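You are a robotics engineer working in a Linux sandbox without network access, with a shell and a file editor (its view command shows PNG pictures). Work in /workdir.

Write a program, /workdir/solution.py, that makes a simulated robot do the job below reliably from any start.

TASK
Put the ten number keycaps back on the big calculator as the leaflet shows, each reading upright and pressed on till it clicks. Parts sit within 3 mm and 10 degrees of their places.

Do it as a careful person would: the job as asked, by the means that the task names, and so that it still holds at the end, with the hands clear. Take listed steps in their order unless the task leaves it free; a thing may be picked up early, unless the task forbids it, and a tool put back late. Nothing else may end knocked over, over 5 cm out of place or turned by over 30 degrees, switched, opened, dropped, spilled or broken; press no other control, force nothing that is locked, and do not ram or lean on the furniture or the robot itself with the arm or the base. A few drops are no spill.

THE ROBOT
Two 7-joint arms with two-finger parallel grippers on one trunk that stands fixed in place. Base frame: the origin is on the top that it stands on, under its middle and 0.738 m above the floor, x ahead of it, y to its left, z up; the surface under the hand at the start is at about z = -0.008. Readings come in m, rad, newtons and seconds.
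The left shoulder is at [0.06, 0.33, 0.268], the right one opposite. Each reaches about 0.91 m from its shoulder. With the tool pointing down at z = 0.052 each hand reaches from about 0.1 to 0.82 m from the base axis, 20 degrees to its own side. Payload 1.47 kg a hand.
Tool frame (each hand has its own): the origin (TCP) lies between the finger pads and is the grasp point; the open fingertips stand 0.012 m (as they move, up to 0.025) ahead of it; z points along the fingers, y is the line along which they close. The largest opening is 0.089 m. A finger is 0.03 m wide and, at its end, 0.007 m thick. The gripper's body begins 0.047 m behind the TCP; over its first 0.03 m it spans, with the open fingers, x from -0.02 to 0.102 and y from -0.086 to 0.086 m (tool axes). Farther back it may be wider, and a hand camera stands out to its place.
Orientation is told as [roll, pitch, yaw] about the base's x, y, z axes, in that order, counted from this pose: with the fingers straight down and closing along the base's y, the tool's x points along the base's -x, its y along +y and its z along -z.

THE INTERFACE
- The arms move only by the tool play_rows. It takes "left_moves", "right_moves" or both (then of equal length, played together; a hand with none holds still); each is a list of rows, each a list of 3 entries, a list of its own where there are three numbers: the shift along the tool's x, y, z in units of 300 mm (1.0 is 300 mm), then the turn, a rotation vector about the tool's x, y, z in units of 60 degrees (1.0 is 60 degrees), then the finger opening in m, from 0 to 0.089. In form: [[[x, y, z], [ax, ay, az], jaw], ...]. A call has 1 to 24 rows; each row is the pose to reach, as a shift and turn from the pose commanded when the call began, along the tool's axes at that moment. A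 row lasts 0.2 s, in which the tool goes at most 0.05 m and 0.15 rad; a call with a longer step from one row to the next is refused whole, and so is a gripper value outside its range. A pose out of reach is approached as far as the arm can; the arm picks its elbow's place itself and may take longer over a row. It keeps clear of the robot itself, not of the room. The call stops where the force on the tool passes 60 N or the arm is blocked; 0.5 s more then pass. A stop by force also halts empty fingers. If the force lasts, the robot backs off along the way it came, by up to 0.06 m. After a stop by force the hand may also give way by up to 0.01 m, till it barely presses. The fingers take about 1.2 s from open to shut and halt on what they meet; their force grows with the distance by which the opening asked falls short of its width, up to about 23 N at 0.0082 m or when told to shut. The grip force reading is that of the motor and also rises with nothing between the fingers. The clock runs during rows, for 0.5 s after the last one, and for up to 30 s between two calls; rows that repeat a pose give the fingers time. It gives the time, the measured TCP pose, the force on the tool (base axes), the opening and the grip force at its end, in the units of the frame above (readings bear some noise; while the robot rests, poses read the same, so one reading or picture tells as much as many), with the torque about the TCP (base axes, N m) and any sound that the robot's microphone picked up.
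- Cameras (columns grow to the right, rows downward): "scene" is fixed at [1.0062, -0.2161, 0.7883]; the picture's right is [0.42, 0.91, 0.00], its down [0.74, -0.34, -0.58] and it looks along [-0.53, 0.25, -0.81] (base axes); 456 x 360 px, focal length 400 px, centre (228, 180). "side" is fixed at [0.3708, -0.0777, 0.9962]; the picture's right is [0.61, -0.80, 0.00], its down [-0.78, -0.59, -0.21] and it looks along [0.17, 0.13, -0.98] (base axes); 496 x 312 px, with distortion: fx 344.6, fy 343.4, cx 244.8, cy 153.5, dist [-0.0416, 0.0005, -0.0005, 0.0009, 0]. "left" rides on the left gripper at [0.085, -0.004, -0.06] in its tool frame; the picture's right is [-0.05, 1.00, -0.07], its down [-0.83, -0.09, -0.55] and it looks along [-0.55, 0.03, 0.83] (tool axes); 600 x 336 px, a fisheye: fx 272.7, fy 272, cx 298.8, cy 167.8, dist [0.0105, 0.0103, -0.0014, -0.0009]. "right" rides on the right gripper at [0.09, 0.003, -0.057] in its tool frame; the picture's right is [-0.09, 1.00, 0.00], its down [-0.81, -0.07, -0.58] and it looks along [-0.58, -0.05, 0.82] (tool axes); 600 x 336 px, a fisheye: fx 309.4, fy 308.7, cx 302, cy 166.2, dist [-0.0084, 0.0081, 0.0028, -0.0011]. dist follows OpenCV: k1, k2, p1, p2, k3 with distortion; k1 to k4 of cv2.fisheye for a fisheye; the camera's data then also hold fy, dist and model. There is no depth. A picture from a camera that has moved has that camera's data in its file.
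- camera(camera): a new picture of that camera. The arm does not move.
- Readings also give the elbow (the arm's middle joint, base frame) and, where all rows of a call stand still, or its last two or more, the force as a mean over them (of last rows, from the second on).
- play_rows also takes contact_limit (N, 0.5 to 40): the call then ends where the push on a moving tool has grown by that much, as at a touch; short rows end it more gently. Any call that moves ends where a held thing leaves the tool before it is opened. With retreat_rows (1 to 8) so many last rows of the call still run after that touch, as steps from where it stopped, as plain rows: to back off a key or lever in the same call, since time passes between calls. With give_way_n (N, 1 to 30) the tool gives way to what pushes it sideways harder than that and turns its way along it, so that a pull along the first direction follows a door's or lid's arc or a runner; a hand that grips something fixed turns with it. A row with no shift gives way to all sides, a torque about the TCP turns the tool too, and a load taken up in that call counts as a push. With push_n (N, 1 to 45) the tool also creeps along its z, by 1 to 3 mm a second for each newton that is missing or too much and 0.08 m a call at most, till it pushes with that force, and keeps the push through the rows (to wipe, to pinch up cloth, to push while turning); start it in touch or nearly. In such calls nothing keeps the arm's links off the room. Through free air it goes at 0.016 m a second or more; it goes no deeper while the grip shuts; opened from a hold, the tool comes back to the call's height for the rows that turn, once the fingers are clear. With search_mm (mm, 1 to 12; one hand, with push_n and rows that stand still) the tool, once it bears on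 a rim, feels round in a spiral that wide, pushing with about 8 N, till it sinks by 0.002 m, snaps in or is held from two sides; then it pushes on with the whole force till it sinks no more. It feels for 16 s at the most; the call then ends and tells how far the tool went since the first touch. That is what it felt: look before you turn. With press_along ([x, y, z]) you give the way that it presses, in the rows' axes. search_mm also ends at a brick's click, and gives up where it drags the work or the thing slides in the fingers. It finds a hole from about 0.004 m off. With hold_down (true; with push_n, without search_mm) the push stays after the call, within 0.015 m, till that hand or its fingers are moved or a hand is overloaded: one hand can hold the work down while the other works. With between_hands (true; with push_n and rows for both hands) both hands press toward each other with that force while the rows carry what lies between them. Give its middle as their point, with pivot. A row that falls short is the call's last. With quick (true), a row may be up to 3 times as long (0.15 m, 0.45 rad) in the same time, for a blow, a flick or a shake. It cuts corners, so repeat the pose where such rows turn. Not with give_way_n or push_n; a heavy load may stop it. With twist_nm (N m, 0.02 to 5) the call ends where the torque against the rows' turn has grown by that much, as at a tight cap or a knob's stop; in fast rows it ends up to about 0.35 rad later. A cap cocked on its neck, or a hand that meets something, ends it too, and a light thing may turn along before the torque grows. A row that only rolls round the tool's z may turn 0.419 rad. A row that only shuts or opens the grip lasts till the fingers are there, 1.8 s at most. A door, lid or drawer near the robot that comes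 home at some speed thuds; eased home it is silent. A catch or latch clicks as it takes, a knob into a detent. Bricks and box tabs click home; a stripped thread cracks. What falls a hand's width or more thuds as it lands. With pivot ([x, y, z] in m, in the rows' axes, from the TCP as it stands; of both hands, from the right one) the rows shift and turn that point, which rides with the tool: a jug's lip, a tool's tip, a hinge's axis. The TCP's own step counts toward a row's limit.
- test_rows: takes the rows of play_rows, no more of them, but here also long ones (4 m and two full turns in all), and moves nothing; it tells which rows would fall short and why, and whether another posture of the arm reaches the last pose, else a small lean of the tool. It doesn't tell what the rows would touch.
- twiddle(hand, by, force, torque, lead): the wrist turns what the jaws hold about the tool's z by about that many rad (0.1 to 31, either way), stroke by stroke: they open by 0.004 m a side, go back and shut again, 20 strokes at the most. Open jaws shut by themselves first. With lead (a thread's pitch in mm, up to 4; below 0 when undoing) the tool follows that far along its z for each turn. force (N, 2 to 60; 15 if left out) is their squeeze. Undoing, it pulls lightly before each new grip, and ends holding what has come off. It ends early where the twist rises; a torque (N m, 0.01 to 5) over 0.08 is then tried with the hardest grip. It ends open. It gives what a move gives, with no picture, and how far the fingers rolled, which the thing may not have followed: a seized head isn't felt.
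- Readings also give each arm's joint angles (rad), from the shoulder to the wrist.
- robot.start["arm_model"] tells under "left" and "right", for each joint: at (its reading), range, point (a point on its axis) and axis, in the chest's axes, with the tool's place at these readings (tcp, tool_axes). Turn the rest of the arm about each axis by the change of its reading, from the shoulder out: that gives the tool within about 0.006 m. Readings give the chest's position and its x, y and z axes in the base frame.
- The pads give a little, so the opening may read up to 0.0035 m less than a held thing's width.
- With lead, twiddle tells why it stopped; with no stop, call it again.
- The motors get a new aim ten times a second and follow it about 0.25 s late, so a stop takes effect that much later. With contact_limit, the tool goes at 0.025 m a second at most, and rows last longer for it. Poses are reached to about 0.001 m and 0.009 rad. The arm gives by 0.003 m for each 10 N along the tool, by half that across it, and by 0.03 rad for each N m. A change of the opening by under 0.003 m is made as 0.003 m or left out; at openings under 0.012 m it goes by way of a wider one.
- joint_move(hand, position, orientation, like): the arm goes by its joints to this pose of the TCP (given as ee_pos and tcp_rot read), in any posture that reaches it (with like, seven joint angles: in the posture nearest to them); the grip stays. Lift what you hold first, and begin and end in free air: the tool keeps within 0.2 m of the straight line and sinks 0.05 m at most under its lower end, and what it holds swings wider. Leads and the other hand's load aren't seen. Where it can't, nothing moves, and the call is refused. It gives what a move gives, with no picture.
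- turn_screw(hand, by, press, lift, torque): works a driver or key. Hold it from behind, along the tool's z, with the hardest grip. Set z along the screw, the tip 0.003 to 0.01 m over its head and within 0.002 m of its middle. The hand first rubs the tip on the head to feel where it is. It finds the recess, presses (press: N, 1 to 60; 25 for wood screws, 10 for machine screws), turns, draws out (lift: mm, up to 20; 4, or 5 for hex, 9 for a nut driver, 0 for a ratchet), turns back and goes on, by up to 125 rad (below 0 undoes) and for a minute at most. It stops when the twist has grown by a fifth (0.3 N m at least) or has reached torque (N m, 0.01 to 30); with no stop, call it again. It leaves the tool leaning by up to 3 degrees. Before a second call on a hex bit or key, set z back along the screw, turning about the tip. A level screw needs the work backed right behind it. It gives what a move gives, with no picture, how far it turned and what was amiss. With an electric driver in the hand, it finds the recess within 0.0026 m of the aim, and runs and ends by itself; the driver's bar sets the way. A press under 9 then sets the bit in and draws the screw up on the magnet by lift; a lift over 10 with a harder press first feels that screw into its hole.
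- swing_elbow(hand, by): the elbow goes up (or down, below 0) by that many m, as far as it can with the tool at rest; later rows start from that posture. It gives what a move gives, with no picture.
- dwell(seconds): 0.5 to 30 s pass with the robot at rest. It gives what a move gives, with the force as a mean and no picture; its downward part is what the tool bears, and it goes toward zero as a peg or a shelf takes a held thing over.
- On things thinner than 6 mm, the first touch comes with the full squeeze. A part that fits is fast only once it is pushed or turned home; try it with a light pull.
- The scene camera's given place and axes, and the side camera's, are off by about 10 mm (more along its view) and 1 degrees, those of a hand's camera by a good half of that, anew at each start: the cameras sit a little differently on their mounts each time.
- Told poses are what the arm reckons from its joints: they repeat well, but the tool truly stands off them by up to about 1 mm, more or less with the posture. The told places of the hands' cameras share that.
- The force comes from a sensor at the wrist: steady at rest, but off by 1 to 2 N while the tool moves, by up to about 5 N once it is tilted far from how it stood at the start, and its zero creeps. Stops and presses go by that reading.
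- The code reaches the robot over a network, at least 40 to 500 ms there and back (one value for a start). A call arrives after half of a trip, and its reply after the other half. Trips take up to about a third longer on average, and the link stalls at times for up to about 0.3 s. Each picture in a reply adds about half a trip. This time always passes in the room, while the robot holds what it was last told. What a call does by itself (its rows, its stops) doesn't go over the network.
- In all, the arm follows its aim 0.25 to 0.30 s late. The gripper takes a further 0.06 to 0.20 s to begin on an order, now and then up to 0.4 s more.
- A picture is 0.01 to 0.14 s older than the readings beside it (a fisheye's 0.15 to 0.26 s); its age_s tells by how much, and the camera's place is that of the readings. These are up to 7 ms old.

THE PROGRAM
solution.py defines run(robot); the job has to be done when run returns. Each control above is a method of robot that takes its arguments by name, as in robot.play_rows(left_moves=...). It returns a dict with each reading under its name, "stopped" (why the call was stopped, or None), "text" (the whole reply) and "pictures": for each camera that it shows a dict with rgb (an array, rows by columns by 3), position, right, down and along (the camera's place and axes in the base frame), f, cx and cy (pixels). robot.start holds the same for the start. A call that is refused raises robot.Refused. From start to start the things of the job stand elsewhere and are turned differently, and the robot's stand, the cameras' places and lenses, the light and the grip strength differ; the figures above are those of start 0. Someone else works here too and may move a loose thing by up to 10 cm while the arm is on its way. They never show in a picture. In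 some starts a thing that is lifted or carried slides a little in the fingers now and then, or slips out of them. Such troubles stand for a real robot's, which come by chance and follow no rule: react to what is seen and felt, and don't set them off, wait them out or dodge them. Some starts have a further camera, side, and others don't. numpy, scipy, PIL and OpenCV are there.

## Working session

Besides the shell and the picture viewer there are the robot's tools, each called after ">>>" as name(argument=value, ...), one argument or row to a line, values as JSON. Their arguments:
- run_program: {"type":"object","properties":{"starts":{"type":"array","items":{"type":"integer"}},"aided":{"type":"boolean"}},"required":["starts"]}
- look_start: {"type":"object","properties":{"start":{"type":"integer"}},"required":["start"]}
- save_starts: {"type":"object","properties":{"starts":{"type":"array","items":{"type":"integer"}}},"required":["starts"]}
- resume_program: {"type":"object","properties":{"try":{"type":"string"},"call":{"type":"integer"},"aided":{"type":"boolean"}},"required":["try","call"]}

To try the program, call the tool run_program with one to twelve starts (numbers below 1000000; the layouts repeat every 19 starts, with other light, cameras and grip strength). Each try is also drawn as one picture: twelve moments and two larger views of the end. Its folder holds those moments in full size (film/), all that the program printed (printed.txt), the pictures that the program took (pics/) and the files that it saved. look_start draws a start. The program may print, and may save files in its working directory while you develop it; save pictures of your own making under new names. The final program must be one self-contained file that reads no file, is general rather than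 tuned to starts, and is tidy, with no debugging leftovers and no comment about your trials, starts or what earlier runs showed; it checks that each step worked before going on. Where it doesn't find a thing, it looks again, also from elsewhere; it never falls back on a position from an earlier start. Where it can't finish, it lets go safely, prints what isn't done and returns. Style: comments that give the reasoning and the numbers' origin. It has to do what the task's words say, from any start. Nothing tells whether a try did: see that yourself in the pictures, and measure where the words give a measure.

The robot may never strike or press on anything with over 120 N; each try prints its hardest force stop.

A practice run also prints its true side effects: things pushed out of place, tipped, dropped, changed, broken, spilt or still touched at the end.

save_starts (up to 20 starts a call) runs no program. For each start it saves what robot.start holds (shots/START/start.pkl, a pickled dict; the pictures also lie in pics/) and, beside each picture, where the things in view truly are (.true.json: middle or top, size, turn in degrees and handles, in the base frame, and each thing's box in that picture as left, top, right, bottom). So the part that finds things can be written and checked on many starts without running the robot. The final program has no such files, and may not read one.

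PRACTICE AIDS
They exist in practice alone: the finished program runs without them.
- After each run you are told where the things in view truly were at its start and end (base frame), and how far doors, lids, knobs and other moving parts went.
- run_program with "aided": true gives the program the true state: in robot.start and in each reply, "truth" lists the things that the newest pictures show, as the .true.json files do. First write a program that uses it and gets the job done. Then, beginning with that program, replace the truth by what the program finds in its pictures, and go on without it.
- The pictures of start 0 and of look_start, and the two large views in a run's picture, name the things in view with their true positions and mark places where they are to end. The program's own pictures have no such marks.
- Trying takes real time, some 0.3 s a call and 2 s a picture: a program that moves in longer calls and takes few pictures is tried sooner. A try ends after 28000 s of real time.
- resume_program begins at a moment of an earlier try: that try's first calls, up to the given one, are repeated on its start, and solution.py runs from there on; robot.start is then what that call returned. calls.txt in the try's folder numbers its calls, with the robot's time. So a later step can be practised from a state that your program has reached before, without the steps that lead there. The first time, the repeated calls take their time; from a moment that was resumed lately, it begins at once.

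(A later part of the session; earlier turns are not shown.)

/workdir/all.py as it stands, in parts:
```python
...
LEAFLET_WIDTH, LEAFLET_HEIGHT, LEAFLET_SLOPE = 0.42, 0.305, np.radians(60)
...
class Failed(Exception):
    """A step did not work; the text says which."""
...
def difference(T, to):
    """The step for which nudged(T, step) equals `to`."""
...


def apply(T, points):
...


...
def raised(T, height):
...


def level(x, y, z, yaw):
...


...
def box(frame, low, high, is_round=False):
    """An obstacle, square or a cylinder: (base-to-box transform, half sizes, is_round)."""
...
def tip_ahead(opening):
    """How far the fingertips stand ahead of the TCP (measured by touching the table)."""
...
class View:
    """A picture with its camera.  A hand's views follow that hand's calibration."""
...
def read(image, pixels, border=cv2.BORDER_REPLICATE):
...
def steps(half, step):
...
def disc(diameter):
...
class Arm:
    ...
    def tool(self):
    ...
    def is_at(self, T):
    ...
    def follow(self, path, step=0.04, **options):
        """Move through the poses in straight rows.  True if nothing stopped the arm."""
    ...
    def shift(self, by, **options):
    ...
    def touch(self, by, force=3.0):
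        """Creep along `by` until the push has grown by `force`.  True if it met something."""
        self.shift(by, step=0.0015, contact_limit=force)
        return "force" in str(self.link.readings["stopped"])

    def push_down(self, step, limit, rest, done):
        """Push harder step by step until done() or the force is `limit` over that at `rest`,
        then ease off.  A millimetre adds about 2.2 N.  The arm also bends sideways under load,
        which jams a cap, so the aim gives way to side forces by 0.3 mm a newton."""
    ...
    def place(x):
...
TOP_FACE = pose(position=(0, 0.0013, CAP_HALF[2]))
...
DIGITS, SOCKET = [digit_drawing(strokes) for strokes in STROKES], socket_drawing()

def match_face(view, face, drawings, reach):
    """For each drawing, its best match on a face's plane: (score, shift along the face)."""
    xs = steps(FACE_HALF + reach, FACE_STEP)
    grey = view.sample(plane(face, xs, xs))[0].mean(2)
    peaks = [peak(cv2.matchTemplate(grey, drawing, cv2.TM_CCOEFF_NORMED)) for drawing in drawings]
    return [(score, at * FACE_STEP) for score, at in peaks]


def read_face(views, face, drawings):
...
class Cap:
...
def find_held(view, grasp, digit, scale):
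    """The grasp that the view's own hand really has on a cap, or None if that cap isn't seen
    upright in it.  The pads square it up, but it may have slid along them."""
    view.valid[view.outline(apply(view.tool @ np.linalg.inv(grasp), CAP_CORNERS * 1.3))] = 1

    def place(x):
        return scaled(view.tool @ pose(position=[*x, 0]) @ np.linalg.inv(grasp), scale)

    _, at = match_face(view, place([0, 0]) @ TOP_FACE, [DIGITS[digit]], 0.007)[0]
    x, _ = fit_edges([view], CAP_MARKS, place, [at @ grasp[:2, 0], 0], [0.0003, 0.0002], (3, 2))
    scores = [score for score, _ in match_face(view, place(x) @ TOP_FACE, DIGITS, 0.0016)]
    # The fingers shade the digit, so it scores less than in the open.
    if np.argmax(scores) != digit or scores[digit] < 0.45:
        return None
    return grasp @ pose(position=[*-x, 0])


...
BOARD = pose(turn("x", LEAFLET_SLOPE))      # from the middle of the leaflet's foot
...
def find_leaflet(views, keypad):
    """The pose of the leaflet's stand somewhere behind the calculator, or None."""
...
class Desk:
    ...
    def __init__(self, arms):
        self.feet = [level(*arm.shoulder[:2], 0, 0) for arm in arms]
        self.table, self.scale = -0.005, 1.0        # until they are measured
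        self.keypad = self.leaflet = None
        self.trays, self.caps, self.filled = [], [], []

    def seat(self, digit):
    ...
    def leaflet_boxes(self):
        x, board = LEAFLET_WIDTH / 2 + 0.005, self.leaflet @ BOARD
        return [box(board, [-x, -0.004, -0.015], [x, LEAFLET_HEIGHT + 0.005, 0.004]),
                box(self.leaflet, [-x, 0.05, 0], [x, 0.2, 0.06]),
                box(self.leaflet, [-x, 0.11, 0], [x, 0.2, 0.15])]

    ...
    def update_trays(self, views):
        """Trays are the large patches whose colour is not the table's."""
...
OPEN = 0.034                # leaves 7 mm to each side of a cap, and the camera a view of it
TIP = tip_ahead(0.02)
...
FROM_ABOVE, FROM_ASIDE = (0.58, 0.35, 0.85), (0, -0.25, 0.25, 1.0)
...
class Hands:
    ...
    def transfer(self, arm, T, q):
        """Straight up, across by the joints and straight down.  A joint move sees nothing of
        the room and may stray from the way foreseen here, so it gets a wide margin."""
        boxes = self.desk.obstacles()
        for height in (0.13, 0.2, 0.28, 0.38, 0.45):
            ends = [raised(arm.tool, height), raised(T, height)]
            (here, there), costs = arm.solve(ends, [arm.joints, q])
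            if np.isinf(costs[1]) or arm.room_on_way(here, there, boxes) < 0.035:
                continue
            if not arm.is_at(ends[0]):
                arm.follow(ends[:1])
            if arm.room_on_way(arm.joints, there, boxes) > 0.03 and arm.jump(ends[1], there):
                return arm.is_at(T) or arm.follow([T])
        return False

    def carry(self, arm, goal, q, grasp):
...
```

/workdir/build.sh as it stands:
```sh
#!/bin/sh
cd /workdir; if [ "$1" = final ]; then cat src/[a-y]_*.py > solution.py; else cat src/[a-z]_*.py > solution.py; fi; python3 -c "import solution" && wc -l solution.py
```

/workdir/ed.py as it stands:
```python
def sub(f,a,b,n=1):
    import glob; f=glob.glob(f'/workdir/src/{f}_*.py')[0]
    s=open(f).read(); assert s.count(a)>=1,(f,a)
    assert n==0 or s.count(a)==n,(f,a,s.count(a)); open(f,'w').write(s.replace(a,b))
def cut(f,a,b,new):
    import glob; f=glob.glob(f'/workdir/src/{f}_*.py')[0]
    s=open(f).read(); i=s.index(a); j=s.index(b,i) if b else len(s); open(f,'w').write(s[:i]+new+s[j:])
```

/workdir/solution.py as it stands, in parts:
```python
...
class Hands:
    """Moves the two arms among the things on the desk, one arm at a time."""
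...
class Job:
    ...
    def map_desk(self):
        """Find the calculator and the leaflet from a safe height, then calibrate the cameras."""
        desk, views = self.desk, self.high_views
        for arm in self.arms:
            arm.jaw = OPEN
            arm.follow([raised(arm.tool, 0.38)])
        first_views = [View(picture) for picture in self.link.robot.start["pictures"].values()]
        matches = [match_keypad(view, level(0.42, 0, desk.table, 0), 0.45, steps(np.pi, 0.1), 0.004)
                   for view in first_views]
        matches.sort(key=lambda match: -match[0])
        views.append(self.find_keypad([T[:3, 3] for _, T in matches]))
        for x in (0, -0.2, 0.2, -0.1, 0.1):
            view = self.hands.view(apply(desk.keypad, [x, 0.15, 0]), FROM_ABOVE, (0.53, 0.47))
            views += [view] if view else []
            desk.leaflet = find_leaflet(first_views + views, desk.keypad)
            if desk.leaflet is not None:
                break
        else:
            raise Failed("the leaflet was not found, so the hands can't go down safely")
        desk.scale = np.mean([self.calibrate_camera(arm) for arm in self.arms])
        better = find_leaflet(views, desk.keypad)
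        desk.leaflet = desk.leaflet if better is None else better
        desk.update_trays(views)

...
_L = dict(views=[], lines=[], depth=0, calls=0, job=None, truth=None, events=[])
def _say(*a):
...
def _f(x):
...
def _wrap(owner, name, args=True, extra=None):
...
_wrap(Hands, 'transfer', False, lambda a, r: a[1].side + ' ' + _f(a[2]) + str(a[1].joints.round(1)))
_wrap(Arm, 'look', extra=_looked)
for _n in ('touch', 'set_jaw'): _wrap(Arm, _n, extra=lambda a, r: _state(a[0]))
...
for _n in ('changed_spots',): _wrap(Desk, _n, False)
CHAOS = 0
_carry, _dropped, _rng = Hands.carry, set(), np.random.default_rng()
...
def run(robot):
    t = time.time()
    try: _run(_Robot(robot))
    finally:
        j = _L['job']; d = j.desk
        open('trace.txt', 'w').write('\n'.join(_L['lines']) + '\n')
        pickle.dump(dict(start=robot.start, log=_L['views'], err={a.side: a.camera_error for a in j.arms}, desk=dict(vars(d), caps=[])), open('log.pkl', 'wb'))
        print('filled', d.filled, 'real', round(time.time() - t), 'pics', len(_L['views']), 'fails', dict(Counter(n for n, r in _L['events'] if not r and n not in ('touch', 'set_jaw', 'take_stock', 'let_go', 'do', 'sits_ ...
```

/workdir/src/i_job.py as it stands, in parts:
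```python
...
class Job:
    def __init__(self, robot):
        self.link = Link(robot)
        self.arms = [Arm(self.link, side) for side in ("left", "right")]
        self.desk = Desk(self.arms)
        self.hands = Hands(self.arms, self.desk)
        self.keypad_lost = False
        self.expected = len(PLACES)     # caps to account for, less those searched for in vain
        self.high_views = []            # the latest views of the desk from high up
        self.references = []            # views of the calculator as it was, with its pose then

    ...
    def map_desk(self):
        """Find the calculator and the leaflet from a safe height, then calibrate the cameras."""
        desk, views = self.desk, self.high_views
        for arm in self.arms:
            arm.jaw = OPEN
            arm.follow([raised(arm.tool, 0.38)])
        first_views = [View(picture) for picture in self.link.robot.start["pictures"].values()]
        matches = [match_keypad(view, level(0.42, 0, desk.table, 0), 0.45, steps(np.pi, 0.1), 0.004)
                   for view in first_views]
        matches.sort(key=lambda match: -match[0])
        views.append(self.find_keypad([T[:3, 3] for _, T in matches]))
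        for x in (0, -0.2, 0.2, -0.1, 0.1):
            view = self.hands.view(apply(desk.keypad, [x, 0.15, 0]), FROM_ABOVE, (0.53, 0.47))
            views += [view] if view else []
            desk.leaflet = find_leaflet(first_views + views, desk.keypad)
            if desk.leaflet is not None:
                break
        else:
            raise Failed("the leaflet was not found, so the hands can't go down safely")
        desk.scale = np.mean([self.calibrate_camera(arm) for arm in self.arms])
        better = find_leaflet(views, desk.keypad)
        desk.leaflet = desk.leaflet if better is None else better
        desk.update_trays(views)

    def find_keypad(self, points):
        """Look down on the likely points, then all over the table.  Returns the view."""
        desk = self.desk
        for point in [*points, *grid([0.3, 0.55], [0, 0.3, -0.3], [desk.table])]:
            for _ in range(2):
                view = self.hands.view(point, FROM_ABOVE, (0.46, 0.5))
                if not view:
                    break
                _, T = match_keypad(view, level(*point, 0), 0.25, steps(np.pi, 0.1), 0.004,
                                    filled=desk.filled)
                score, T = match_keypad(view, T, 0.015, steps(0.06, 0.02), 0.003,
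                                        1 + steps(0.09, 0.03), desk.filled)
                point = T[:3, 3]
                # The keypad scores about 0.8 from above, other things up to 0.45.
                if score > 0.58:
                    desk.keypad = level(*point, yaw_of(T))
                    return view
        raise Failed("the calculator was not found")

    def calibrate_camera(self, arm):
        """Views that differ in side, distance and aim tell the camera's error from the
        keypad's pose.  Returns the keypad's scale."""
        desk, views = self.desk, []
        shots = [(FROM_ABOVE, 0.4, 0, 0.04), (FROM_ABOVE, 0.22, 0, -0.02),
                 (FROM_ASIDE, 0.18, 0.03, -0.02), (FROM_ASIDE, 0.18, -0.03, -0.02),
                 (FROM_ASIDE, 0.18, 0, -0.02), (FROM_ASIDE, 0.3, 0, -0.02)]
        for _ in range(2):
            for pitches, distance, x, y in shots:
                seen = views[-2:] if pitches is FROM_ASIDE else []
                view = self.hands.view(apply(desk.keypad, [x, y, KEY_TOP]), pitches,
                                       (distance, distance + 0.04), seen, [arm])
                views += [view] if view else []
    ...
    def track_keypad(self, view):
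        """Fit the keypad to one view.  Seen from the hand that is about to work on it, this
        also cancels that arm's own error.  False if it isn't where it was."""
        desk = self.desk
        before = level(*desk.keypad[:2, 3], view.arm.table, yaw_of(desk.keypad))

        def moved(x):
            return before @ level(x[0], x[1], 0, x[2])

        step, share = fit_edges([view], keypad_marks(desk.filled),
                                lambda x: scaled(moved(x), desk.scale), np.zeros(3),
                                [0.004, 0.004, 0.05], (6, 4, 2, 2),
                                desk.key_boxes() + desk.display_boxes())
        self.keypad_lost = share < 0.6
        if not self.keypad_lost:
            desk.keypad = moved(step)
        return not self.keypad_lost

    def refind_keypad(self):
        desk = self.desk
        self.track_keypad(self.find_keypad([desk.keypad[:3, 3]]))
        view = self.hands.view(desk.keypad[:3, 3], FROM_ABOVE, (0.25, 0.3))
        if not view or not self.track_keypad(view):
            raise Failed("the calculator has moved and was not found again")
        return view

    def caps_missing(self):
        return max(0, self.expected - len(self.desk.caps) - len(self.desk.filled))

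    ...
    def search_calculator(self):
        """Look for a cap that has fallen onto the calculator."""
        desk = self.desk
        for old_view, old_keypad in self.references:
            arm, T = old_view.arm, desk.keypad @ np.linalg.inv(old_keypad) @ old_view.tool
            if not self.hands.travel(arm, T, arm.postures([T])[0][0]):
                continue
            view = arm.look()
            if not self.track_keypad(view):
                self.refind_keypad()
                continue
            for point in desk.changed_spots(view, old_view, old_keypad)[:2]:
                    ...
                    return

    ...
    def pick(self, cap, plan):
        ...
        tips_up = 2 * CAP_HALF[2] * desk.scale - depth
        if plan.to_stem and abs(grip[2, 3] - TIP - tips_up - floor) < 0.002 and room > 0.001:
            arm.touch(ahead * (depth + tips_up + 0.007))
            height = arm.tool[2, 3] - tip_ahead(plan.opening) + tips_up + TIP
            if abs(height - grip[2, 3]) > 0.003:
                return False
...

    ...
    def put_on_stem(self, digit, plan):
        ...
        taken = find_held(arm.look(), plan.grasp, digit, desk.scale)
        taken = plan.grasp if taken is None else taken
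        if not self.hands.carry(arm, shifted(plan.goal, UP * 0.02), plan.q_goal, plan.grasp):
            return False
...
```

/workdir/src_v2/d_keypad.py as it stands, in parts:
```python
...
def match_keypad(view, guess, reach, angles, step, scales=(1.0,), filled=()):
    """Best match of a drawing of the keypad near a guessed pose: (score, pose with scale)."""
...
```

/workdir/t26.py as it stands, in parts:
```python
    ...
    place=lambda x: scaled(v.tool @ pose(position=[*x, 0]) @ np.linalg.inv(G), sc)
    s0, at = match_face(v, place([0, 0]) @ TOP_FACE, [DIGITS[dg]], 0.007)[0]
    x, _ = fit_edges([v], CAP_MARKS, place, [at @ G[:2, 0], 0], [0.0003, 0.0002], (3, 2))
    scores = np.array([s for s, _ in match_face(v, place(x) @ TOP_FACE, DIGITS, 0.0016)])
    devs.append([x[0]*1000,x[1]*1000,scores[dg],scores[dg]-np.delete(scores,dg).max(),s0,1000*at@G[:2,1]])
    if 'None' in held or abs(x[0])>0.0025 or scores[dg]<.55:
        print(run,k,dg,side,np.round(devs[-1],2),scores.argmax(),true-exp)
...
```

View /workdir/v/a.png

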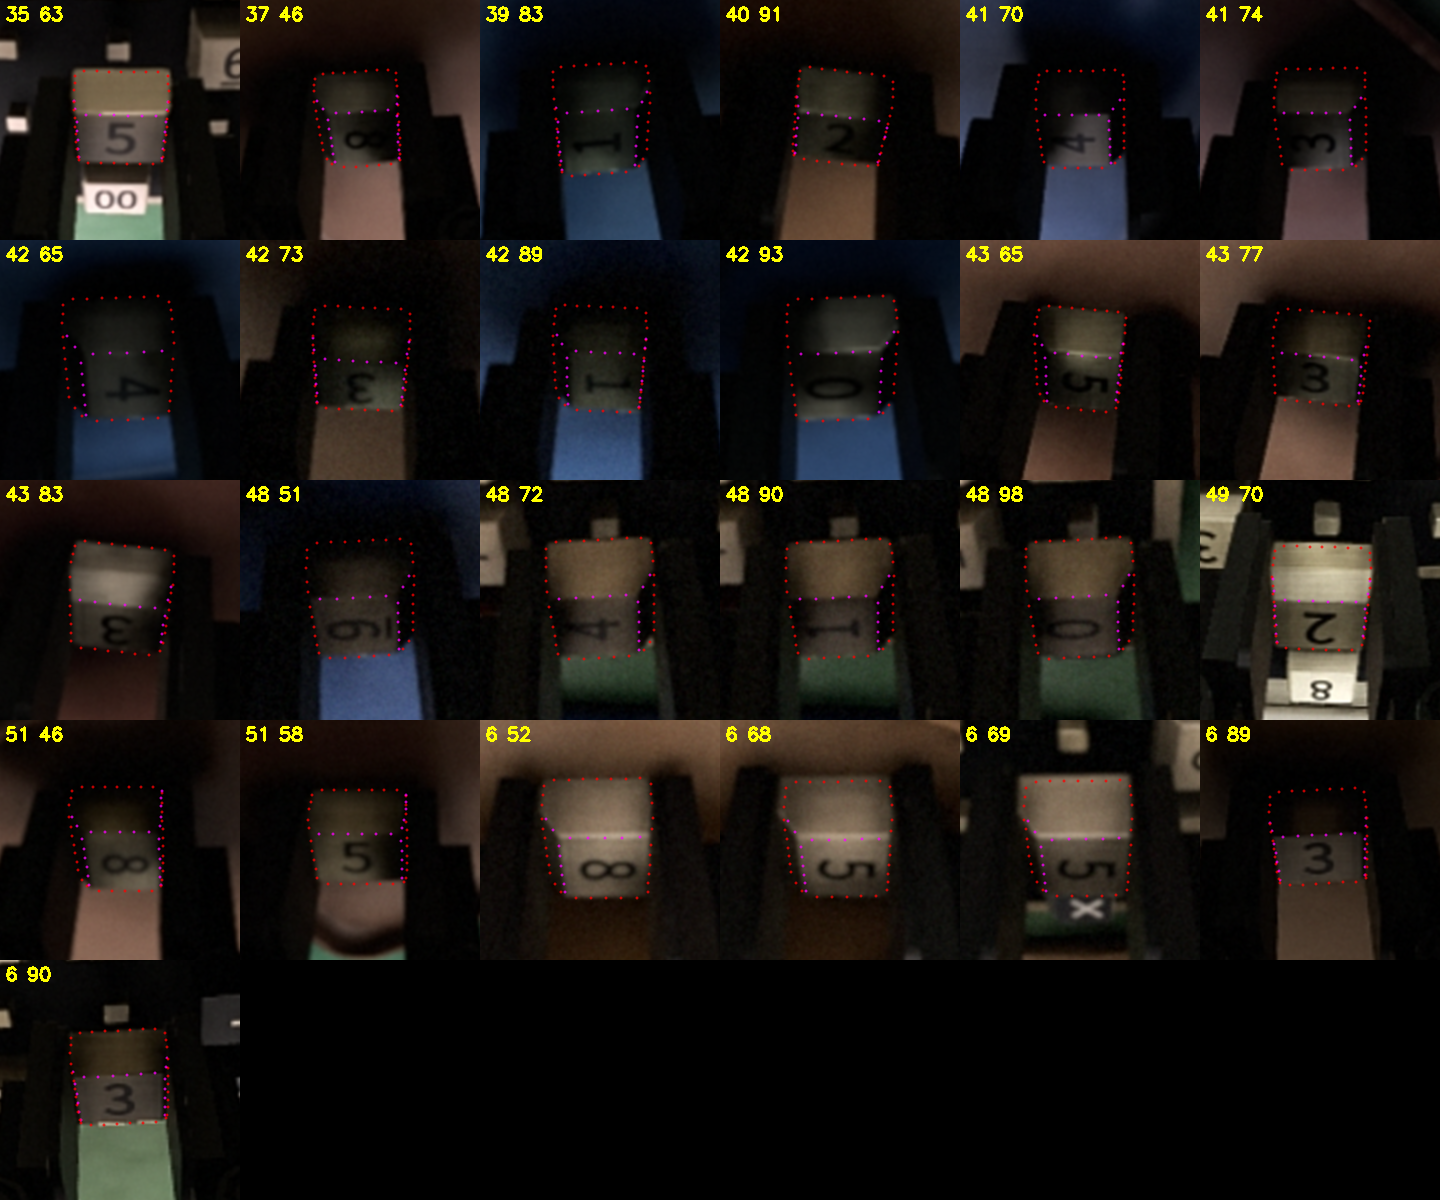

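```bash
cd /workdir && python - <<'E'
from ed import *
sub('e','''def match_face(view, face, drawings, reach):''','''def match_face(view, face, drawings, reach, shaded=False):''')
sub('e','''[0].mean(2)
    peaks =''','''[0].mean(2)
    if shaded:
        # Closing wipes out the strokes and leaves the uneven light, which is divided out.
        grey = (grey + 8) / (cv2.morphologyEx(grey, cv2.MORPH_CLOSE, disc(9)) + 8)
    peaks =''')
sub('e','''    _, at = match_face(view, place([0, 0]) @ TOP_FACE, [DIGITS[digit]], 0.007)[0]''','''    _, at = match_face(view, place([0, 0]) @ TOP_FACE, [DIGITS[digit]], 0.007, shaded=True)[0]''')
sub('e','''    scores = [score for score, _ in match_face(view, place(x) @ TOP_FACE, DIGITS, 0.0016)]
    # The fingers shade the digit, so it scores less than in the open.
    if np.argmax(scores) != digit or scores[digit] < 0.45:''','''    scores = [m[0] for m in match_face(view, place(x) @ TOP_FACE, DIGITS, 0.0016, shaded=True)]
    if np.argmax(scores) != digit or scores[digit] < 0.6:''')
E
sed -i 's/0.007)\[0\]/0.007,True)[0]/; s/DIGITS, 0.0016)/DIGITS, 0.0016,True)/; s/scores\[dg\]<.55/scores[dg]<.8/' t26.py; python t26.py 024
```

```text
024_start35 63 5 3 [-3.84  0.02  0.94  0.18  0.94 -0.07] 5 [-0.4 -0.  -2.4]
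024_start41 70 4 2 [0.17 0.07 0.92 0.35 0.93 0.4 ] 4 [-0.2 -0.1  0.1]
024_start42 73 3 1 [ 0.37 -0.05  0.9   0.14  0.9   0.16] 3 [ 0.4 -0.7  0. ]
024_start42 93 0 2 [-0.84  0.15  0.94  0.19  0.94  0.28] 0 [ 0.7 -0.3  0. ]
024_start43 65 5 0 [-0.08 -0.38  0.96  0.17  0.96 -0.32] 5 [ 0.1 -0.3  0.9]
024_start43 77 3 3 [ 0.24 -0.06  0.95  0.12  0.94 -0.54] 3 [0.4 0.1 1. ]
024_start48 51 9 2 [-2.64 -0.05  0.9   0.19  0.91  0.09] 9 [ 0.2 -0.2 -0.8]
024_start48 72 4 2 [-0.51 -0.04  0.82  0.32  0.83  0.32] 4 [-0.  -0.9  0.6]
024_start49 70 2 1 [-6.47 -0.05  0.95  0.25  0.96 -0.14] 2 [ 0.3  0.3 -4.3]
024_start51 46 8 0 [ 0.11 -0.06  0.94  0.12  0.95 -0.23] 8 [0.2 0.4 0.4]
024_start51 58 5 3 [-0.58  0.12  0.92  0.18  0.94 -0.05] 5 [ 0.1 -0.3  0.4]
024_start6 52 8 0 [-2.71 -0.36  0.95  0.09  0.94 -0.59] 8 [-1.4  0.7  0.1]
024_start6 68 5 0 [-6.09 -0.04  0.91  0.21  0.9  -0.55] 5 [-1.   0.7 -2.7]
024_start6 69 5 0 [-6.24 -0.07  0.91  0.2   0.91 -0.65] 5 [-0.3  0.8 -2.5]
024_start6 89 3 3 [-3.8  -0.05  0.97  0.14  0.94 -0.56] 3 [-1.5 -0.  -3.6]
024_start6 90 3 3 [-4.32 -0.    0.96  0.14  0.96 -0.49] 3 [-1.8  0.4 -3.2]
[[-6.471 -0.387  0.822  0.036  0.832 -0.741]
 [-5.098 -0.359  0.871  0.078  0.861 -0.66 ]
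 [-1.788 -0.198  0.914  0.12   0.912 -0.402]
 [-0.437 -0.005  0.955  0.193  0.954  0.04 ]
 [ 0.754  0.177  0.974  0.318  0.973  0.397]
 [ 2.102  0.372  0.979  0.404  0.983  0.711]
 [ 2.266  0.503  0.981  0.408  0.987  0.881]]
```

```bash
cd /workdir && cat runs/019_*/trace.txt runs/024_*/trace.txt | grep -E "sits_on_stem.*True" | sed -E 's/.*Cap\(([^ ]*) ([0-9.]*).*/\2/' | sort | uniq -c | tr '\n' ';'; echo; cat runs/019_*/trace.txt runs/024_*/trace.txt | grep -E " identify.*Cap" | sed -E 's/.*Cap\(([^ ]*) ([0-9.]*).*/\2/' | sort | uniq -c | tr '\n' ';'; echo; grep -B1 "shows_on_stem.*False" runs/019_*/trace.txt runs/024_*/trace.txt | grep sits_on | sed -E 's/ +/ /g' | cut -c1-170
```

```text
      1 0.90;      2 0.91;      4 0.92;     15 0.93;     44 0.94;     96 0.95;    131 0.96;    174 0.97;     98 0.98;      3 0.99;
      1 0.00;      1 0.85;      1 0.89;      1 0.90;      1 0.91;      3 0.92;     12 0.93;     19 0.94;     40 0.95;     81 0.96;    110 0.97;     35 0.98;
runs/019_start32/trace.txt-[ 528 914s v 78] sits_on_stem Cap(None 0.00 sup0.72 m0.72 at[325.7 26.2 27.5] tilt1 yaw-103) 7 -> False 
runs/019_start32/trace.txt-[ 533 919s v 79] sits_on_stem Cap(None 0.00 sup0.74 m0.74 at[325.7 26.2 27.5] tilt2 yaw-103) 7 -> False 
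runs/019_start33/trace.txt-[ 595 1063s v 81] sits_on_stem Cap(None 0.00 sup0.79 m0.79 at[278. 110. 23.4] tilt6 yaw-78) 7 -> False 
runs/019_start37/trace.txt-[ 213 315s v 45] sits_on_stem Cap(None -0.13 sup0.47 m0.20 at[ 317.8 -121.5 23.3] tilt2 yaw-82) 9 -> False 
runs/019_start46/trace.txt-[ 565 924s v 81] sits_on_stem Cap(None 0.00 sup0.57 m0.57 at[275. 105.4 26.7] tilt2 yaw-108) 0 -> False 
runs/019_start46/trace.txt-[ 565 924s v 81] sits_on_stem Cap(None 0.00 sup0.74 m0.74 at[327.1 89.5 27.7] tilt2 yaw-108) 4 -> False 
runs/019_start46/trace.txt-[ 565 924s v 81] sits_on_stem Cap(None 0.00 sup0.79 m0.79 at[353.1 81.6 26.9] tilt2 yaw-106) 7 -> False 
runs/019_start46/trace.txt-[ 570 930s v 82] sits_on_stem Cap(None 0.00 sup0.54 m0.54 at[274.9 105.4 26.9] tilt3 yaw-107) 0 -> False 
runs/019_start46/trace.txt-[ 570 930s v 82] sits_on_stem Cap(None 0.00 sup0.70 m0.70 at[327. 89.5 28.5] tilt1 yaw-107) 4 -> False 
runs/019_start46/trace.txt-[ 570 930s v 82] sits_on_stem Cap(None 0.00 sup0.80 m0.80 at[353.1 81.6 27.3] tilt3 yaw-106) 7 -> False 
runs/019_start46/trace.txt-[ 575 935s v 83] sits_on_stem Cap(None 0.00 sup0.77 m0.77 at[353.1 81.3 26.4] tilt2 yaw-107) 7 -> False 
runs/019_start50/trace.txt-[ 567 978s v 82] sits_on_stem Cap(None 0.00 sup0.69 m0.69 at[236.9 145.8 24.6] tilt1 yaw-117) 0 -> False 
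runs/019_start50/trace.txt-[ 567 978s v 82] sits_on_stem Cap(None 0.00 sup0.73 m0.73 at[285.7 120.9 24.7] tilt1 yaw-116) 4 -> False 
runs/019_start50/trace.txt-[ 567 978s v 82] sits_on_stem Cap(None 0.00 sup0.67 m0.67 at[310.1 108.5 23.3] tilt1 yaw-116) 7 -> False 
runs/019_start50/trace.txt-[ 572 983s v 83] sits_on_stem Cap(None 0.00 sup0.67 m0.67 at[237. 145.8 24. ] tilt0 yaw-118) 0 -> False 
runs/019_start50/trace.txt-[ 572 983s v 83] sits_on_stem Cap(None 0.00 sup0.73 m0.73 at[285.7 120.9 24.6] tilt1 yaw-117) 4 -> False 
runs/019_start50/trace.txt-[ 572 983s v 83] sits_on_stem Cap(None 0.00 sup0.68 m0.68 at[310.1 108.5 23.2] tilt1 yaw-116) 7 -> False 
runs/024_start35/trace.txt-[ 702 1016s v109] sits_on_stem Cap(None 0.00 sup0.63 m0.63 at[277.8 45.8 22.8] tilt6 yaw-85) 5 -> False 
runs/024_start35/trace.txt-[ 702 1016s v109] sits_on_stem Cap(None 0.00 sup0.00 m0.00 at[276. 73.1 23.6] tilt0 yaw-86) 4 -> False 
runs/024_start35/trace.txt-[ 702 1016s v109] sits_on_stem Cap(None 0.00 sup0.73 m0.73 at[249.7 71.4 23.4] tilt3 yaw-89) 1 -> False 
runs/024_start35/trace.txt-[ 707 1021s v110] sits_on_stem Cap(None 0.71 sup0.73 m0.80 at[303.3 74.8 23.1] tilt2 yaw-86) 7 -> False 
runs/024_start37/trace.txt-[ 587 833s v 93] sits_on_stem Cap(8 0.97 sup0.70 m0.90 at[314.6 -93.3 31.9] tilt2 yaw-82) 8 -> False 
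runs/024_start37/trace.txt-[ 587 833s v 93] sits_on_stem Cap(5 0.94 sup0.69 m0.88 at[287.9 -97. 33.1] tilt6 yaw-80) 5 -> False 
runs/024_start37/trace.txt-[ 587 833s v 93] sits_on_stem Cap(None 0.00 sup0.43 m0.43 at[ 261.2 -100.7 28.6] tilt3 yaw-80) 2 -> False 
runs/024_start37/trace.txt-[ 587 833s v 93] sits_on_stem Cap(None 0.00 sup0.73 m0.73 at[257.4 -73. 28.1] tilt1 yaw-82) 1 -> False 
runs/024_start37/trace.txt-[ 587 833s v 93] sits_on_stem Cap(None 0.00 sup0.00 m0.00 at[230.7 -76.7 27.4] tilt0 yaw-82) 0 -> False 
runs/024_start37/trace.txt-[ 592 837s v 94] sits_on_stem Cap(4 0.98 sup0.68 m0.89 at[284.1 -69.3 31.7] tilt5 yaw-81) 4 -> False 
runs/024_start37/trace.txt-[ 592 837s v 94] sits_on_stem Cap(None 0.00 sup0.49 m0.49 at[257.5 -73. 28.5] tilt0 yaw-81) 1 -> False 
runs/024_start37/trace.txt-[ 596 843s v 95] sits_on_stem Cap(None 0.00 sup0.57 m0.57 at[ 319.4 -120.5 27.9] tilt1 yaw-83) 9 -> False 
runs/024_start37/trace.txt-[ 596 843s v 95] sits_on_stem Cap(None 0.00 sup0.67 m0.67 at[ 292.7 -124.2 27.3] tilt1 yaw-82) 6 -> False 
runs/024_start39/trace.txt-[ 586 846s v 90] sits_on_stem Cap(None 0.00 sup0.68 m0.68 at[217.3 87.7 26.3] tilt5 yaw-101) 3 -> False 
runs/024_start40/trace.txt-[ 671 1229s v102] sits_on_stem Cap(None 0.00 sup0.70 m0.70 at[291.7 51. 26.5] tilt1 yaw-92) 4 -> False 
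runs/024_start41/trace.txt-[ 585 868s v 93] sits_on_stem Cap(None 0.00 sup0.68 m0.68 at[279.3 42.8 19.7] tilt1 yaw-82) 1 -> False 
runs/024_start42/trace.txt-[ 626 894s v 96] sits_on_stem Cap(None 0.00 sup0.32 m0.32 at[309.2 -47.6 23.6] tilt1 yaw-104) 7 -> False 
runs/024_start42/trace.txt-[ 626 894s v 96] sits_on_stem Cap(None 0.00 sup0.67 m0.67 at[281.4 -40.1 25.2] tilt3 yaw-103) 4 -> False 
runs/024_start42/trace.txt-[ 626 894s v 96] sits_on_stem Cap(None 0.00 sup0.00 m0.00 at[238. -90.2 24.3] tilt0 yaw-105) 3 -> False 
runs/024_start42/trace.txt-[ 626 894s v 96] sits_on_stem Cap(None 0.00 sup0.56 m0.56 at[245.9 -61.3 25.1] tilt5 yaw-104) 2 -> False 
runs/024_start42/trace.txt-[ 631 899s v 97] sits_on_stem Cap(None 0.00 sup0.00 m0.00 at[253.3 -32.2 24.3] tilt0 yaw-105) 1 -> False 
runs/024_start42/trace.txt-[ 631 899s v 97] sits_on_stem Cap(None 0.00 sup0.00 m0.00 at[225.5 -24.7 24.3] tilt0 yaw-105) 0 -> False 
runs/024_start44/trace.txt-[ 473 878s v 79] sits_on_stem Cap(None 0.00 sup0.67 m0.67 at[319. 120.7 25.6] tilt1 yaw-103) 4 -> False 
runs/024_start48/trace.txt-[ 670 1167s v100] sits_on_stem Cap(None 0.00 sup0.59 m0.59 at[302.1 2.6 25.6] tilt2 yaw-72) 5 -> False 
runs/024_start48/trace.txt-[ 670 1167s v100] sits_on_stem Cap(None 0.00 sup0.65 m0.65 at[293.4 30.8 26.8] tilt3 yaw-70) 4 -> False 
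runs/024_start48/trace.txt-[ 670 1167s v100] sits_on_stem Cap(None 0.00 sup0.61 m0.61 at[274.8 -5.9 28.5] tilt5 yaw-74) 2 -> False 
runs/024_start48/trace.txt-[ 670 1167s v100] sits_on_stem Cap(None 0.00 sup0.00 m0.00 at[266.1 22.4 27.5] tilt0 yaw-73) 1 -> False 
runs/024_start48/trace.txt-[ 670 1167s v100] sits_on_stem Cap(None 0.00 sup0.56 m0.56 at[238.8 14. 26.8] tilt1 yaw-73) 0 -> False 
runs/024_start48/trace.txt-[ 675 1174s v101] sits_on_stem Cap(None 0.82 sup0.61 m0.73 at[329.5 10.4 26.9] tilt2 yaw-74) 8 -> False 
runs/024_start48/trace.txt-[ 675 1174s v101] sits_on_stem Cap(None 0.00 sup0.61 m0.61 at[320.7 38.9 26.8] tilt2 yaw-73) 7 -> False 
runs/024_start49/trace.txt-[ 597 829s v 94] sits_on_stem Cap(None 0.00 sup0.67 m0.67 at[286.5 91. 24.4] tilt3 yaw-97) 5 -> False 
runs/024_start49/trace.txt-[ 597 829s v 94] sits_on_stem Cap(None 0.00 sup0.67 m0.67 at[291.7 120. 24.8] tilt3 yaw-96) 4 -> False 
runs/024_start49/trace.txt-[ 597 829s v 94] sits_on_stem Cap(None 0.00 sup0.60 m0.60 at[258.5 95.9 26.3] tilt4 yaw-102) 2 -> False 
runs/024_start49/trace.txt-[ 597 829s v 94] sits_on_stem Cap(None 0.00 sup0.00 m0.00 at[263.7 125. 25.6] tilt0 yaw-100) 1 -> False 
runs/024_start49/trace.txt-[ 597 829s v 94] sits_on_stem Cap(None 0.00 sup0.70 m0.70 at[235.7 129.9 23.9] tilt2 yaw-100) 0 -> False 
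runs/024_start51/trace.txt-[ 562 1039s v 89] sits_on_stem Cap(None 0.00 sup0.75 m0.75 at[290.6 4.6 32.2] tilt4 yaw-104) 5 -> False 
runs/024_start51/trace.txt-[ 562 1039s v 89] sits_on_stem Cap(None 0.00 sup0.62 m0.62 at[263.2 11.7 29.8] tilt1 yaw-104) 2 -> False 
runs/024_start51/trace.txt-[ 562 1039s v 89] sits_on_stem Cap(None 0.00 sup0.00 m0.00 at[270.5 40.2 29.1] tilt0 yaw-104) 1 -> False 
runs/024_start51/trace.txt-[ 562 1039s v 89] sits_on_stem Cap(None 0.00 sup0.75 m0.75 at[243. 47.3 30.5] tilt4 yaw-106) 0 -> False 
runs/024_start51/trace.txt-[ 567 1046s v 90] sits_on_stem Cap(None 0.00 sup0.76 m0.76 at[270.2 40.2 32.5] tilt4 yaw-103) 1 -> False 
runs/024_start51/trace.txt-[ 567 1046s v 90] sits_on_stem Cap(None 0.00 sup0.62 m0.62 at[242.8 47.3 29.6] tilt1 yaw-104) 0 -> False 
runs/024_start6/trace.txt-[ 391 618s v 70] sits_on_stem Cap(None 0.30 sup0.26 m0.16 at[311.4 91.4 27.3] tilt1 yaw-104) 5 -> False 
runs/024_start6/trace.txt-[ 636 999s v104] sits_on_stem Cap(None 0.00 sup0.57 m0.57 at[312.6 92.6 24. ] tilt1 yaw-104) 5 -> False 
runs/024_start6/trace.txt-[ 636 999s v104] sits_on_stem Cap(None 0.00 sup0.61 m0.61 at[319.4 121.3 24. ] tilt0 yaw-104) 4 -> False 
runs/024_start6/trace.txt-[ 636 999s v104] sits_on_stem Cap(None 0.00 sup0.63 m0.63 at[291.7 127.9 26.1] tilt1 yaw-106) 1 -> False 
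runs/024_start6/trace.txt-[ 641 1004s v105] sits_on_stem Cap(None 0.00 sup0.50 m0.50 at[290.9 127.8 23.7] tilt2 yaw-104) 1 -> False 
```

```bash
cd /workdir && cp -r src src_v3 && python - <<'E'
from ed import *
sub('f','''        x, board = LEAFLET_WIDTH / 2 + 0.005, self.leaflet @ BOARD
        return [box(board, [-x, -0.004, -0.015], [x, LEAFLET_HEIGHT + 0.005, 0.004]),
                box(self.leaflet, [-x, 0.05, 0], [x, 0.2, 0.06]),
                box(self.leaflet, [-x, 0.11, 0], [x, 0.2, 0.15])]''','''        """The page, and in steps the stand behind it, which is 0.2 m deep."""
        x, board = LEAFLET_WIDTH / 2 + 0.01, self.leaflet @ BOARD
        stand = [box(self.leaflet, [-x, 0.005 + z / np.tan(LEAFLET_SLOPE), 0], [x, 0.2, z])
                 for z in (0.06, 0.13, 0.22)]
        return stand + [box(board, [-x, -0.004, -0.03], [x, LEAFLET_HEIGHT + 0.01, 0.005])]''')
sub('f','''        self.keypad = self.leaflet = None
''','''        self.keypad = self.leaflet = None
        self.in_doubt = False                       # something is not where it was mapped
''')
sub('g','''                return arm.is_at(T) or arm.follow([T])
        return False
''','''                return arm.is_at(T) or self.descend(arm, T)
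        return False

    def descend(self, arm, T):
        """Go down gently, and up again if something has been put in the way."""
        above = arm.aim
        if arm.follow([T], contact_limit=6):
            return True
        self.desk.in_doubt |= arm.has_touched()
        arm.follow([above])
        return False
''')
sub('b','''        self.shift(by, step=0.0015, contact_limit=force)
        return "force" in str(self.link.readings["stopped"])
''','''        self.shift(by, step=0.0015, contact_limit=force)
        return self.has_touched()

    def has_touched(self):
        return "force" in str(self.link.readings["stopped"])
''')
sub('i','''        self.keypad_lost = False
''','')
cut('i','''        desk, views = self.desk, self.high_views
''','''    def find_keypad(self''','''        desk = self.desk
        for arm in self.arms:
            arm.jaw = OPEN
            arm.follow([raised(arm.tool, 0.38)])
        first_views = [View(picture) for picture in self.link.robot.start["pictures"].values()]
        matches = [match_keypad(view, level(0.42, 0, desk.table, 0), 0.45, steps(np.pi, 0.1), 0.004)
                   for view in first_views]
        matches.sort(key=lambda match: -match[0])
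        self.high_views.append(self.find_keypad([T[:3, 3] for _, T in matches]))
        self.locate_leaflet(first_views)
        if desk.leaflet is None:
            raise Failed("the leaflet was not found, so the hands can't go down safely")
        desk.scale = np.mean([self.calibrate_camera(arm) for arm in self.arms])
        self.locate_leaflet([])
        desk.update_trays(self.high_views)

    def locate_leaflet(self, other_views):
        """Add views from high up until they show the leaflet's stand, the tallest obstacle."""
        desk = self.desk
        for x in (0, -0.2, 0.2, -0.1, 0.1):
            view = self.hands.view(apply(desk.keypad, [x, 0.15, 0]), FROM_ABOVE, (0.53, 0.47),
                                   self.high_views[-1:])
            self.high_views += [view] if view else []
            found = find_leaflet(other_views + self.high_views, desk.keypad)
            if found is not None:
                desk.leaflet = found
                return

''')
sub('i','''        self.keypad_lost = share < 0.6
        if not self.keypad_lost:
            desk.keypad = moved(step)
        return not self.keypad_lost
''','''        if share < 0.6:
            desk.in_doubt = True
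            return False
        desk.keypad = moved(step)
        return True
''')
cut('i','''    def refind_keypad(self):''','''    def caps_missing''','''    def map_again(self):
        """Find the large things anew after one of them has been moved."""
        desk = self.desk
        self.high_views = [self.find_keypad([desk.keypad[:3, 3]])]
        self.track_keypad(self.high_views[0])
        self.locate_leaflet([])
        desk.update_trays(self.high_views)
        view = self.hands.view(desk.keypad[:3, 3], FROM_ABOVE, (0.25, 0.3))
        desk.in_doubt = not (view and self.track_keypad(view))

''')
s=open('src/i_job.py').read().replace('self.refind_keypad()','self.map_again()').replace('self.keypad_lost','desk.in_doubt'); open('src/i_job.py','w').write(s)
sub('i','''< 0.002 and room > 0.001:
            arm.touch(ahead * (depth + tips_up + 0.007))
            height = arm.tool[2, 3] - tip_ahead(plan.opening) + tips_up + TIP
            if abs(height - grip[2, 3]) > 0.003:''','''< 0.005 and room > 0.001:
            arm.touch(ahead * (depth + tips_up + 0.011))
            height = arm.tool[2, 3] - tip_ahead(plan.opening) + tips_up + TIP
            if abs(height - grip[2, 3]) > 0.0045:''')
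sub('i','''        taken = plan.grasp if taken is None else taken
''','''        if taken is None or np.linalg.norm(difference(plan.grasp, taken)[:3]) > 0.004:
            return False
''')
E
grep -n "in_doubt\|map_again" src/*.py; cat src/d_keypad.py
```

```text
src/f_desk.py:29:        self.in_doubt = False                       # something is not where it was mapped
src/g_hands.py:49:        self.desk.in_doubt |= arm.has_touched()
src/i_job.py:142:            desk.in_doubt = True
src/i_job.py:147:    def map_again(self):
src/i_job.py:155:        desk.in_doubt = not (view and self.track_keypad(view))
src/i_job.py:198:                self.map_again()
src/i_job.py:395:            if desk.in_doubt:
src/i_job.py:396:                self.map_again()
src/i_job.py:438:                self.map_again()
# ---------------------------------------------------------------- the calculator

def key_centre(column, row):
    return np.r_[KEY_PITCH * [column, row], 0]


def scaled(T, scale):
    return T @ np.diag([scale, scale, scale, 1])


def keypad_features(colours, step):
    """Brightness and redness of a view from above, without anything broader than a key."""
    red, green, blue = np.moveaxis(np.sqrt(colours), -1, 0)
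    features = np.dstack([(red + green + blue) / 3, 1.5 * np.maximum(0, red - green)])
    return features - cv2.GaussianBlur(features, (0, 0), 0.014 / step)


def match_keypad(view, guess, reach, angles, step, scales=(1.0,), filled=()):
    """Best match of a drawing of the keypad near a guessed pose: (score, pose with scale)."""
    xs, ys = np.arange(-BODY_X, BODY_X, step), np.arange(BODY_FRONT, DISPLAY_FRONT, step)
    cream, black, grey, red = (200, 190, 170), (35, 35, 35), (110, 110, 110), (230, 110, 100)
    keys = dict.fromkeys(FIXED_KEYS, grey) | dict.fromkeys([(-2, 1), (-2, 0)], red)
    keys |= dict.fromkeys([(0, -2), (1, -2)] + [PLACES[digit] for digit in filled], cream)
    patches = [((PLATE_LOW + PLATE_HIGH) / 2, (PLATE_HIGH - PLATE_LOW) / 2, black)]
    patches += [(key_centre(*key), [STEM_HALF] * 2, cream) for key in PLACES.values()]
    patches += [(key_centre(*key), CAP_HALF, colour) for key, colour in keys.items()]
    drawing = np.full((len(ys), len(xs), 3), cream, np.float32)
    for middle, half, colour in patches:
        x, y = (np.clip((half[k] - np.abs(a - middle[k])) / step + 0.5, 0, 1)
                for k, a in enumerate((xs, ys)))
        drawing += np.outer(y, x)[..., None] * (colour - drawing)
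    drawing = keypad_features(drawing, step)
    n = int(reach / step)
    xs, ys = (a[0] + np.arange(-n, len(a) + n) * step for a in (xs, ys))
    matches = []
    for angle, scale in itertools.product(angles, scales):
        T = scaled(guess @ level(0, 0, 0, angle), scale)
        colours, shows = view.sample(plane(T, xs, ys, (PLATE_TOP + STEM_TOP) / 2))
        features = keypad_features(colours, step) * shows[..., None]
        # A floor under the picture's energy keeps blank parts from matching by chance.
        energy = cv2.matchTemplate(features ** 2 + 0.1, np.ones_like(drawing), cv2.TM_CCORR)
        score, at = peak(cv2.matchTemplate(features, drawing, cv2.TM_CCORR) / np.sqrt(energy))
        matches.append((score / np.linalg.norm(drawing), T @ level(*at * step, 0, 0)))
    return max(matches, key=lambda match: match[0])


def keypad_marks(filled=()):
    """Edges of the black plate and of the bare stems."""
    stem = block([-STEM_HALF, -STEM_HALF, PLATE_TOP], [STEM_HALF, STEM_HALF, STEM_TOP])
    stems = np.vstack([edges_of(stem + key_centre(*key), 0.0026) for key in PLACES.values()])
    bare = np.repeat([digit not in filled for digit in PLACES], len(stems) // len(PLACES))
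    # A stem's foot fades into the plate's shade, so only its top is used.
    return np.vstack([edges_of(block(PLATE_LOW, PLATE_HIGH), 0.005, -1),
                      stems[bare & (stems[:, 0, 2] > STEM_TOP - 1e-6)]])


def calibrate(arm, views, guess, height_spread):
    """Find how the arm's camera really sits, from views of the keypad from several sides.
    Returns the keypad's pose as this arm reckons it, its scale, and how well all fits."""
    def place(x):
        arm.camera_error = x[5:]
        return scaled(guess @ level(*x[:4]), 1 + x[4])

    def misses(x):
        points = apply(place(x), corners)
        return np.r_[np.ravel([view.project(points) for view in views] - matched) / 3, x / spread]

    # The camera's told place is off by about 5 mm and 0.01 rad.
    x = np.zeros(11)
    spread = np.array([0.02, 0.02, height_spread, 0.1, 0.04] + [0.005] * 3 + [0.01] * 3)
    corners = block(PLATE_LOW, PLATE_HIGH)
    matches = [match_keypad(view, guess, 0.02, steps(0.09, 0.03), 0.003, 1 + steps(0.12, 0.03))[1]
               for view in views]
    matched = np.array([view.project(apply(T, corners)) for view, T in zip(views, matches)])
    x = least_squares(misses, x, x_scale=spread, loss="soft_l1").x
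    x, share = fit_edges(views, keypad_marks(), place, x, spread, (7, 5, 4, 3, 2, 2))
    place(x)
    return guess @ level(*x[:4]), 1 + x[4], share
```

```bash
cd /workdir && python - <<'E'
from ed import *
sub('i','''FROM_ABOVE, (0.53, 0.47),
                                   self.high_views[-1:])''','''FROM_ABOVE, (0.53, 0.47))''')
cut('i','''    def map_again(self):''','''    def caps_missing''','''    def map_again(self):
        """Find the large things anew after one of them has been moved."""
        desk = self.desk
        for _ in range(3):
            self.high_views = [self.find_keypad([desk.keypad[:3, 3]])]
            self.track_keypad(self.high_views[0])
            self.locate_leaflet([])
            desk.update_trays(self.high_views)
            view = self.hands.view(desk.keypad[:3, 3], FROM_ABOVE, (0.25, 0.3))
            if view and self.track_keypad(view):
                desk.in_doubt = False
                return
        raise Failed("the calculator has moved and was not found again")

''')
sub('z','CHAOS = 0','CHAOS = 0.5')
sub('z',"'check_keys', 'move_cap')","'check_keys', 'move_cap', 'locate_leaflet', 'shows_on_stem')")
sub('z',"_wrap(Arm, 'look'","_descend = Hands.descend\ndef _de(s, arm, T):\n    r = _descend(s, arm, T)\n    if not r: _say('DESCENT FAILED', _f(T), s.desk.in_doubt); _L['events'].append(('descend', False))\n    return r\nHands.descend = _de\n_wrap(Arm, 'look'")
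E
./build.sh && python -m pyflakes solution.py
```

```text
1914 solution.py
python3.13: No module named pyflakes
```

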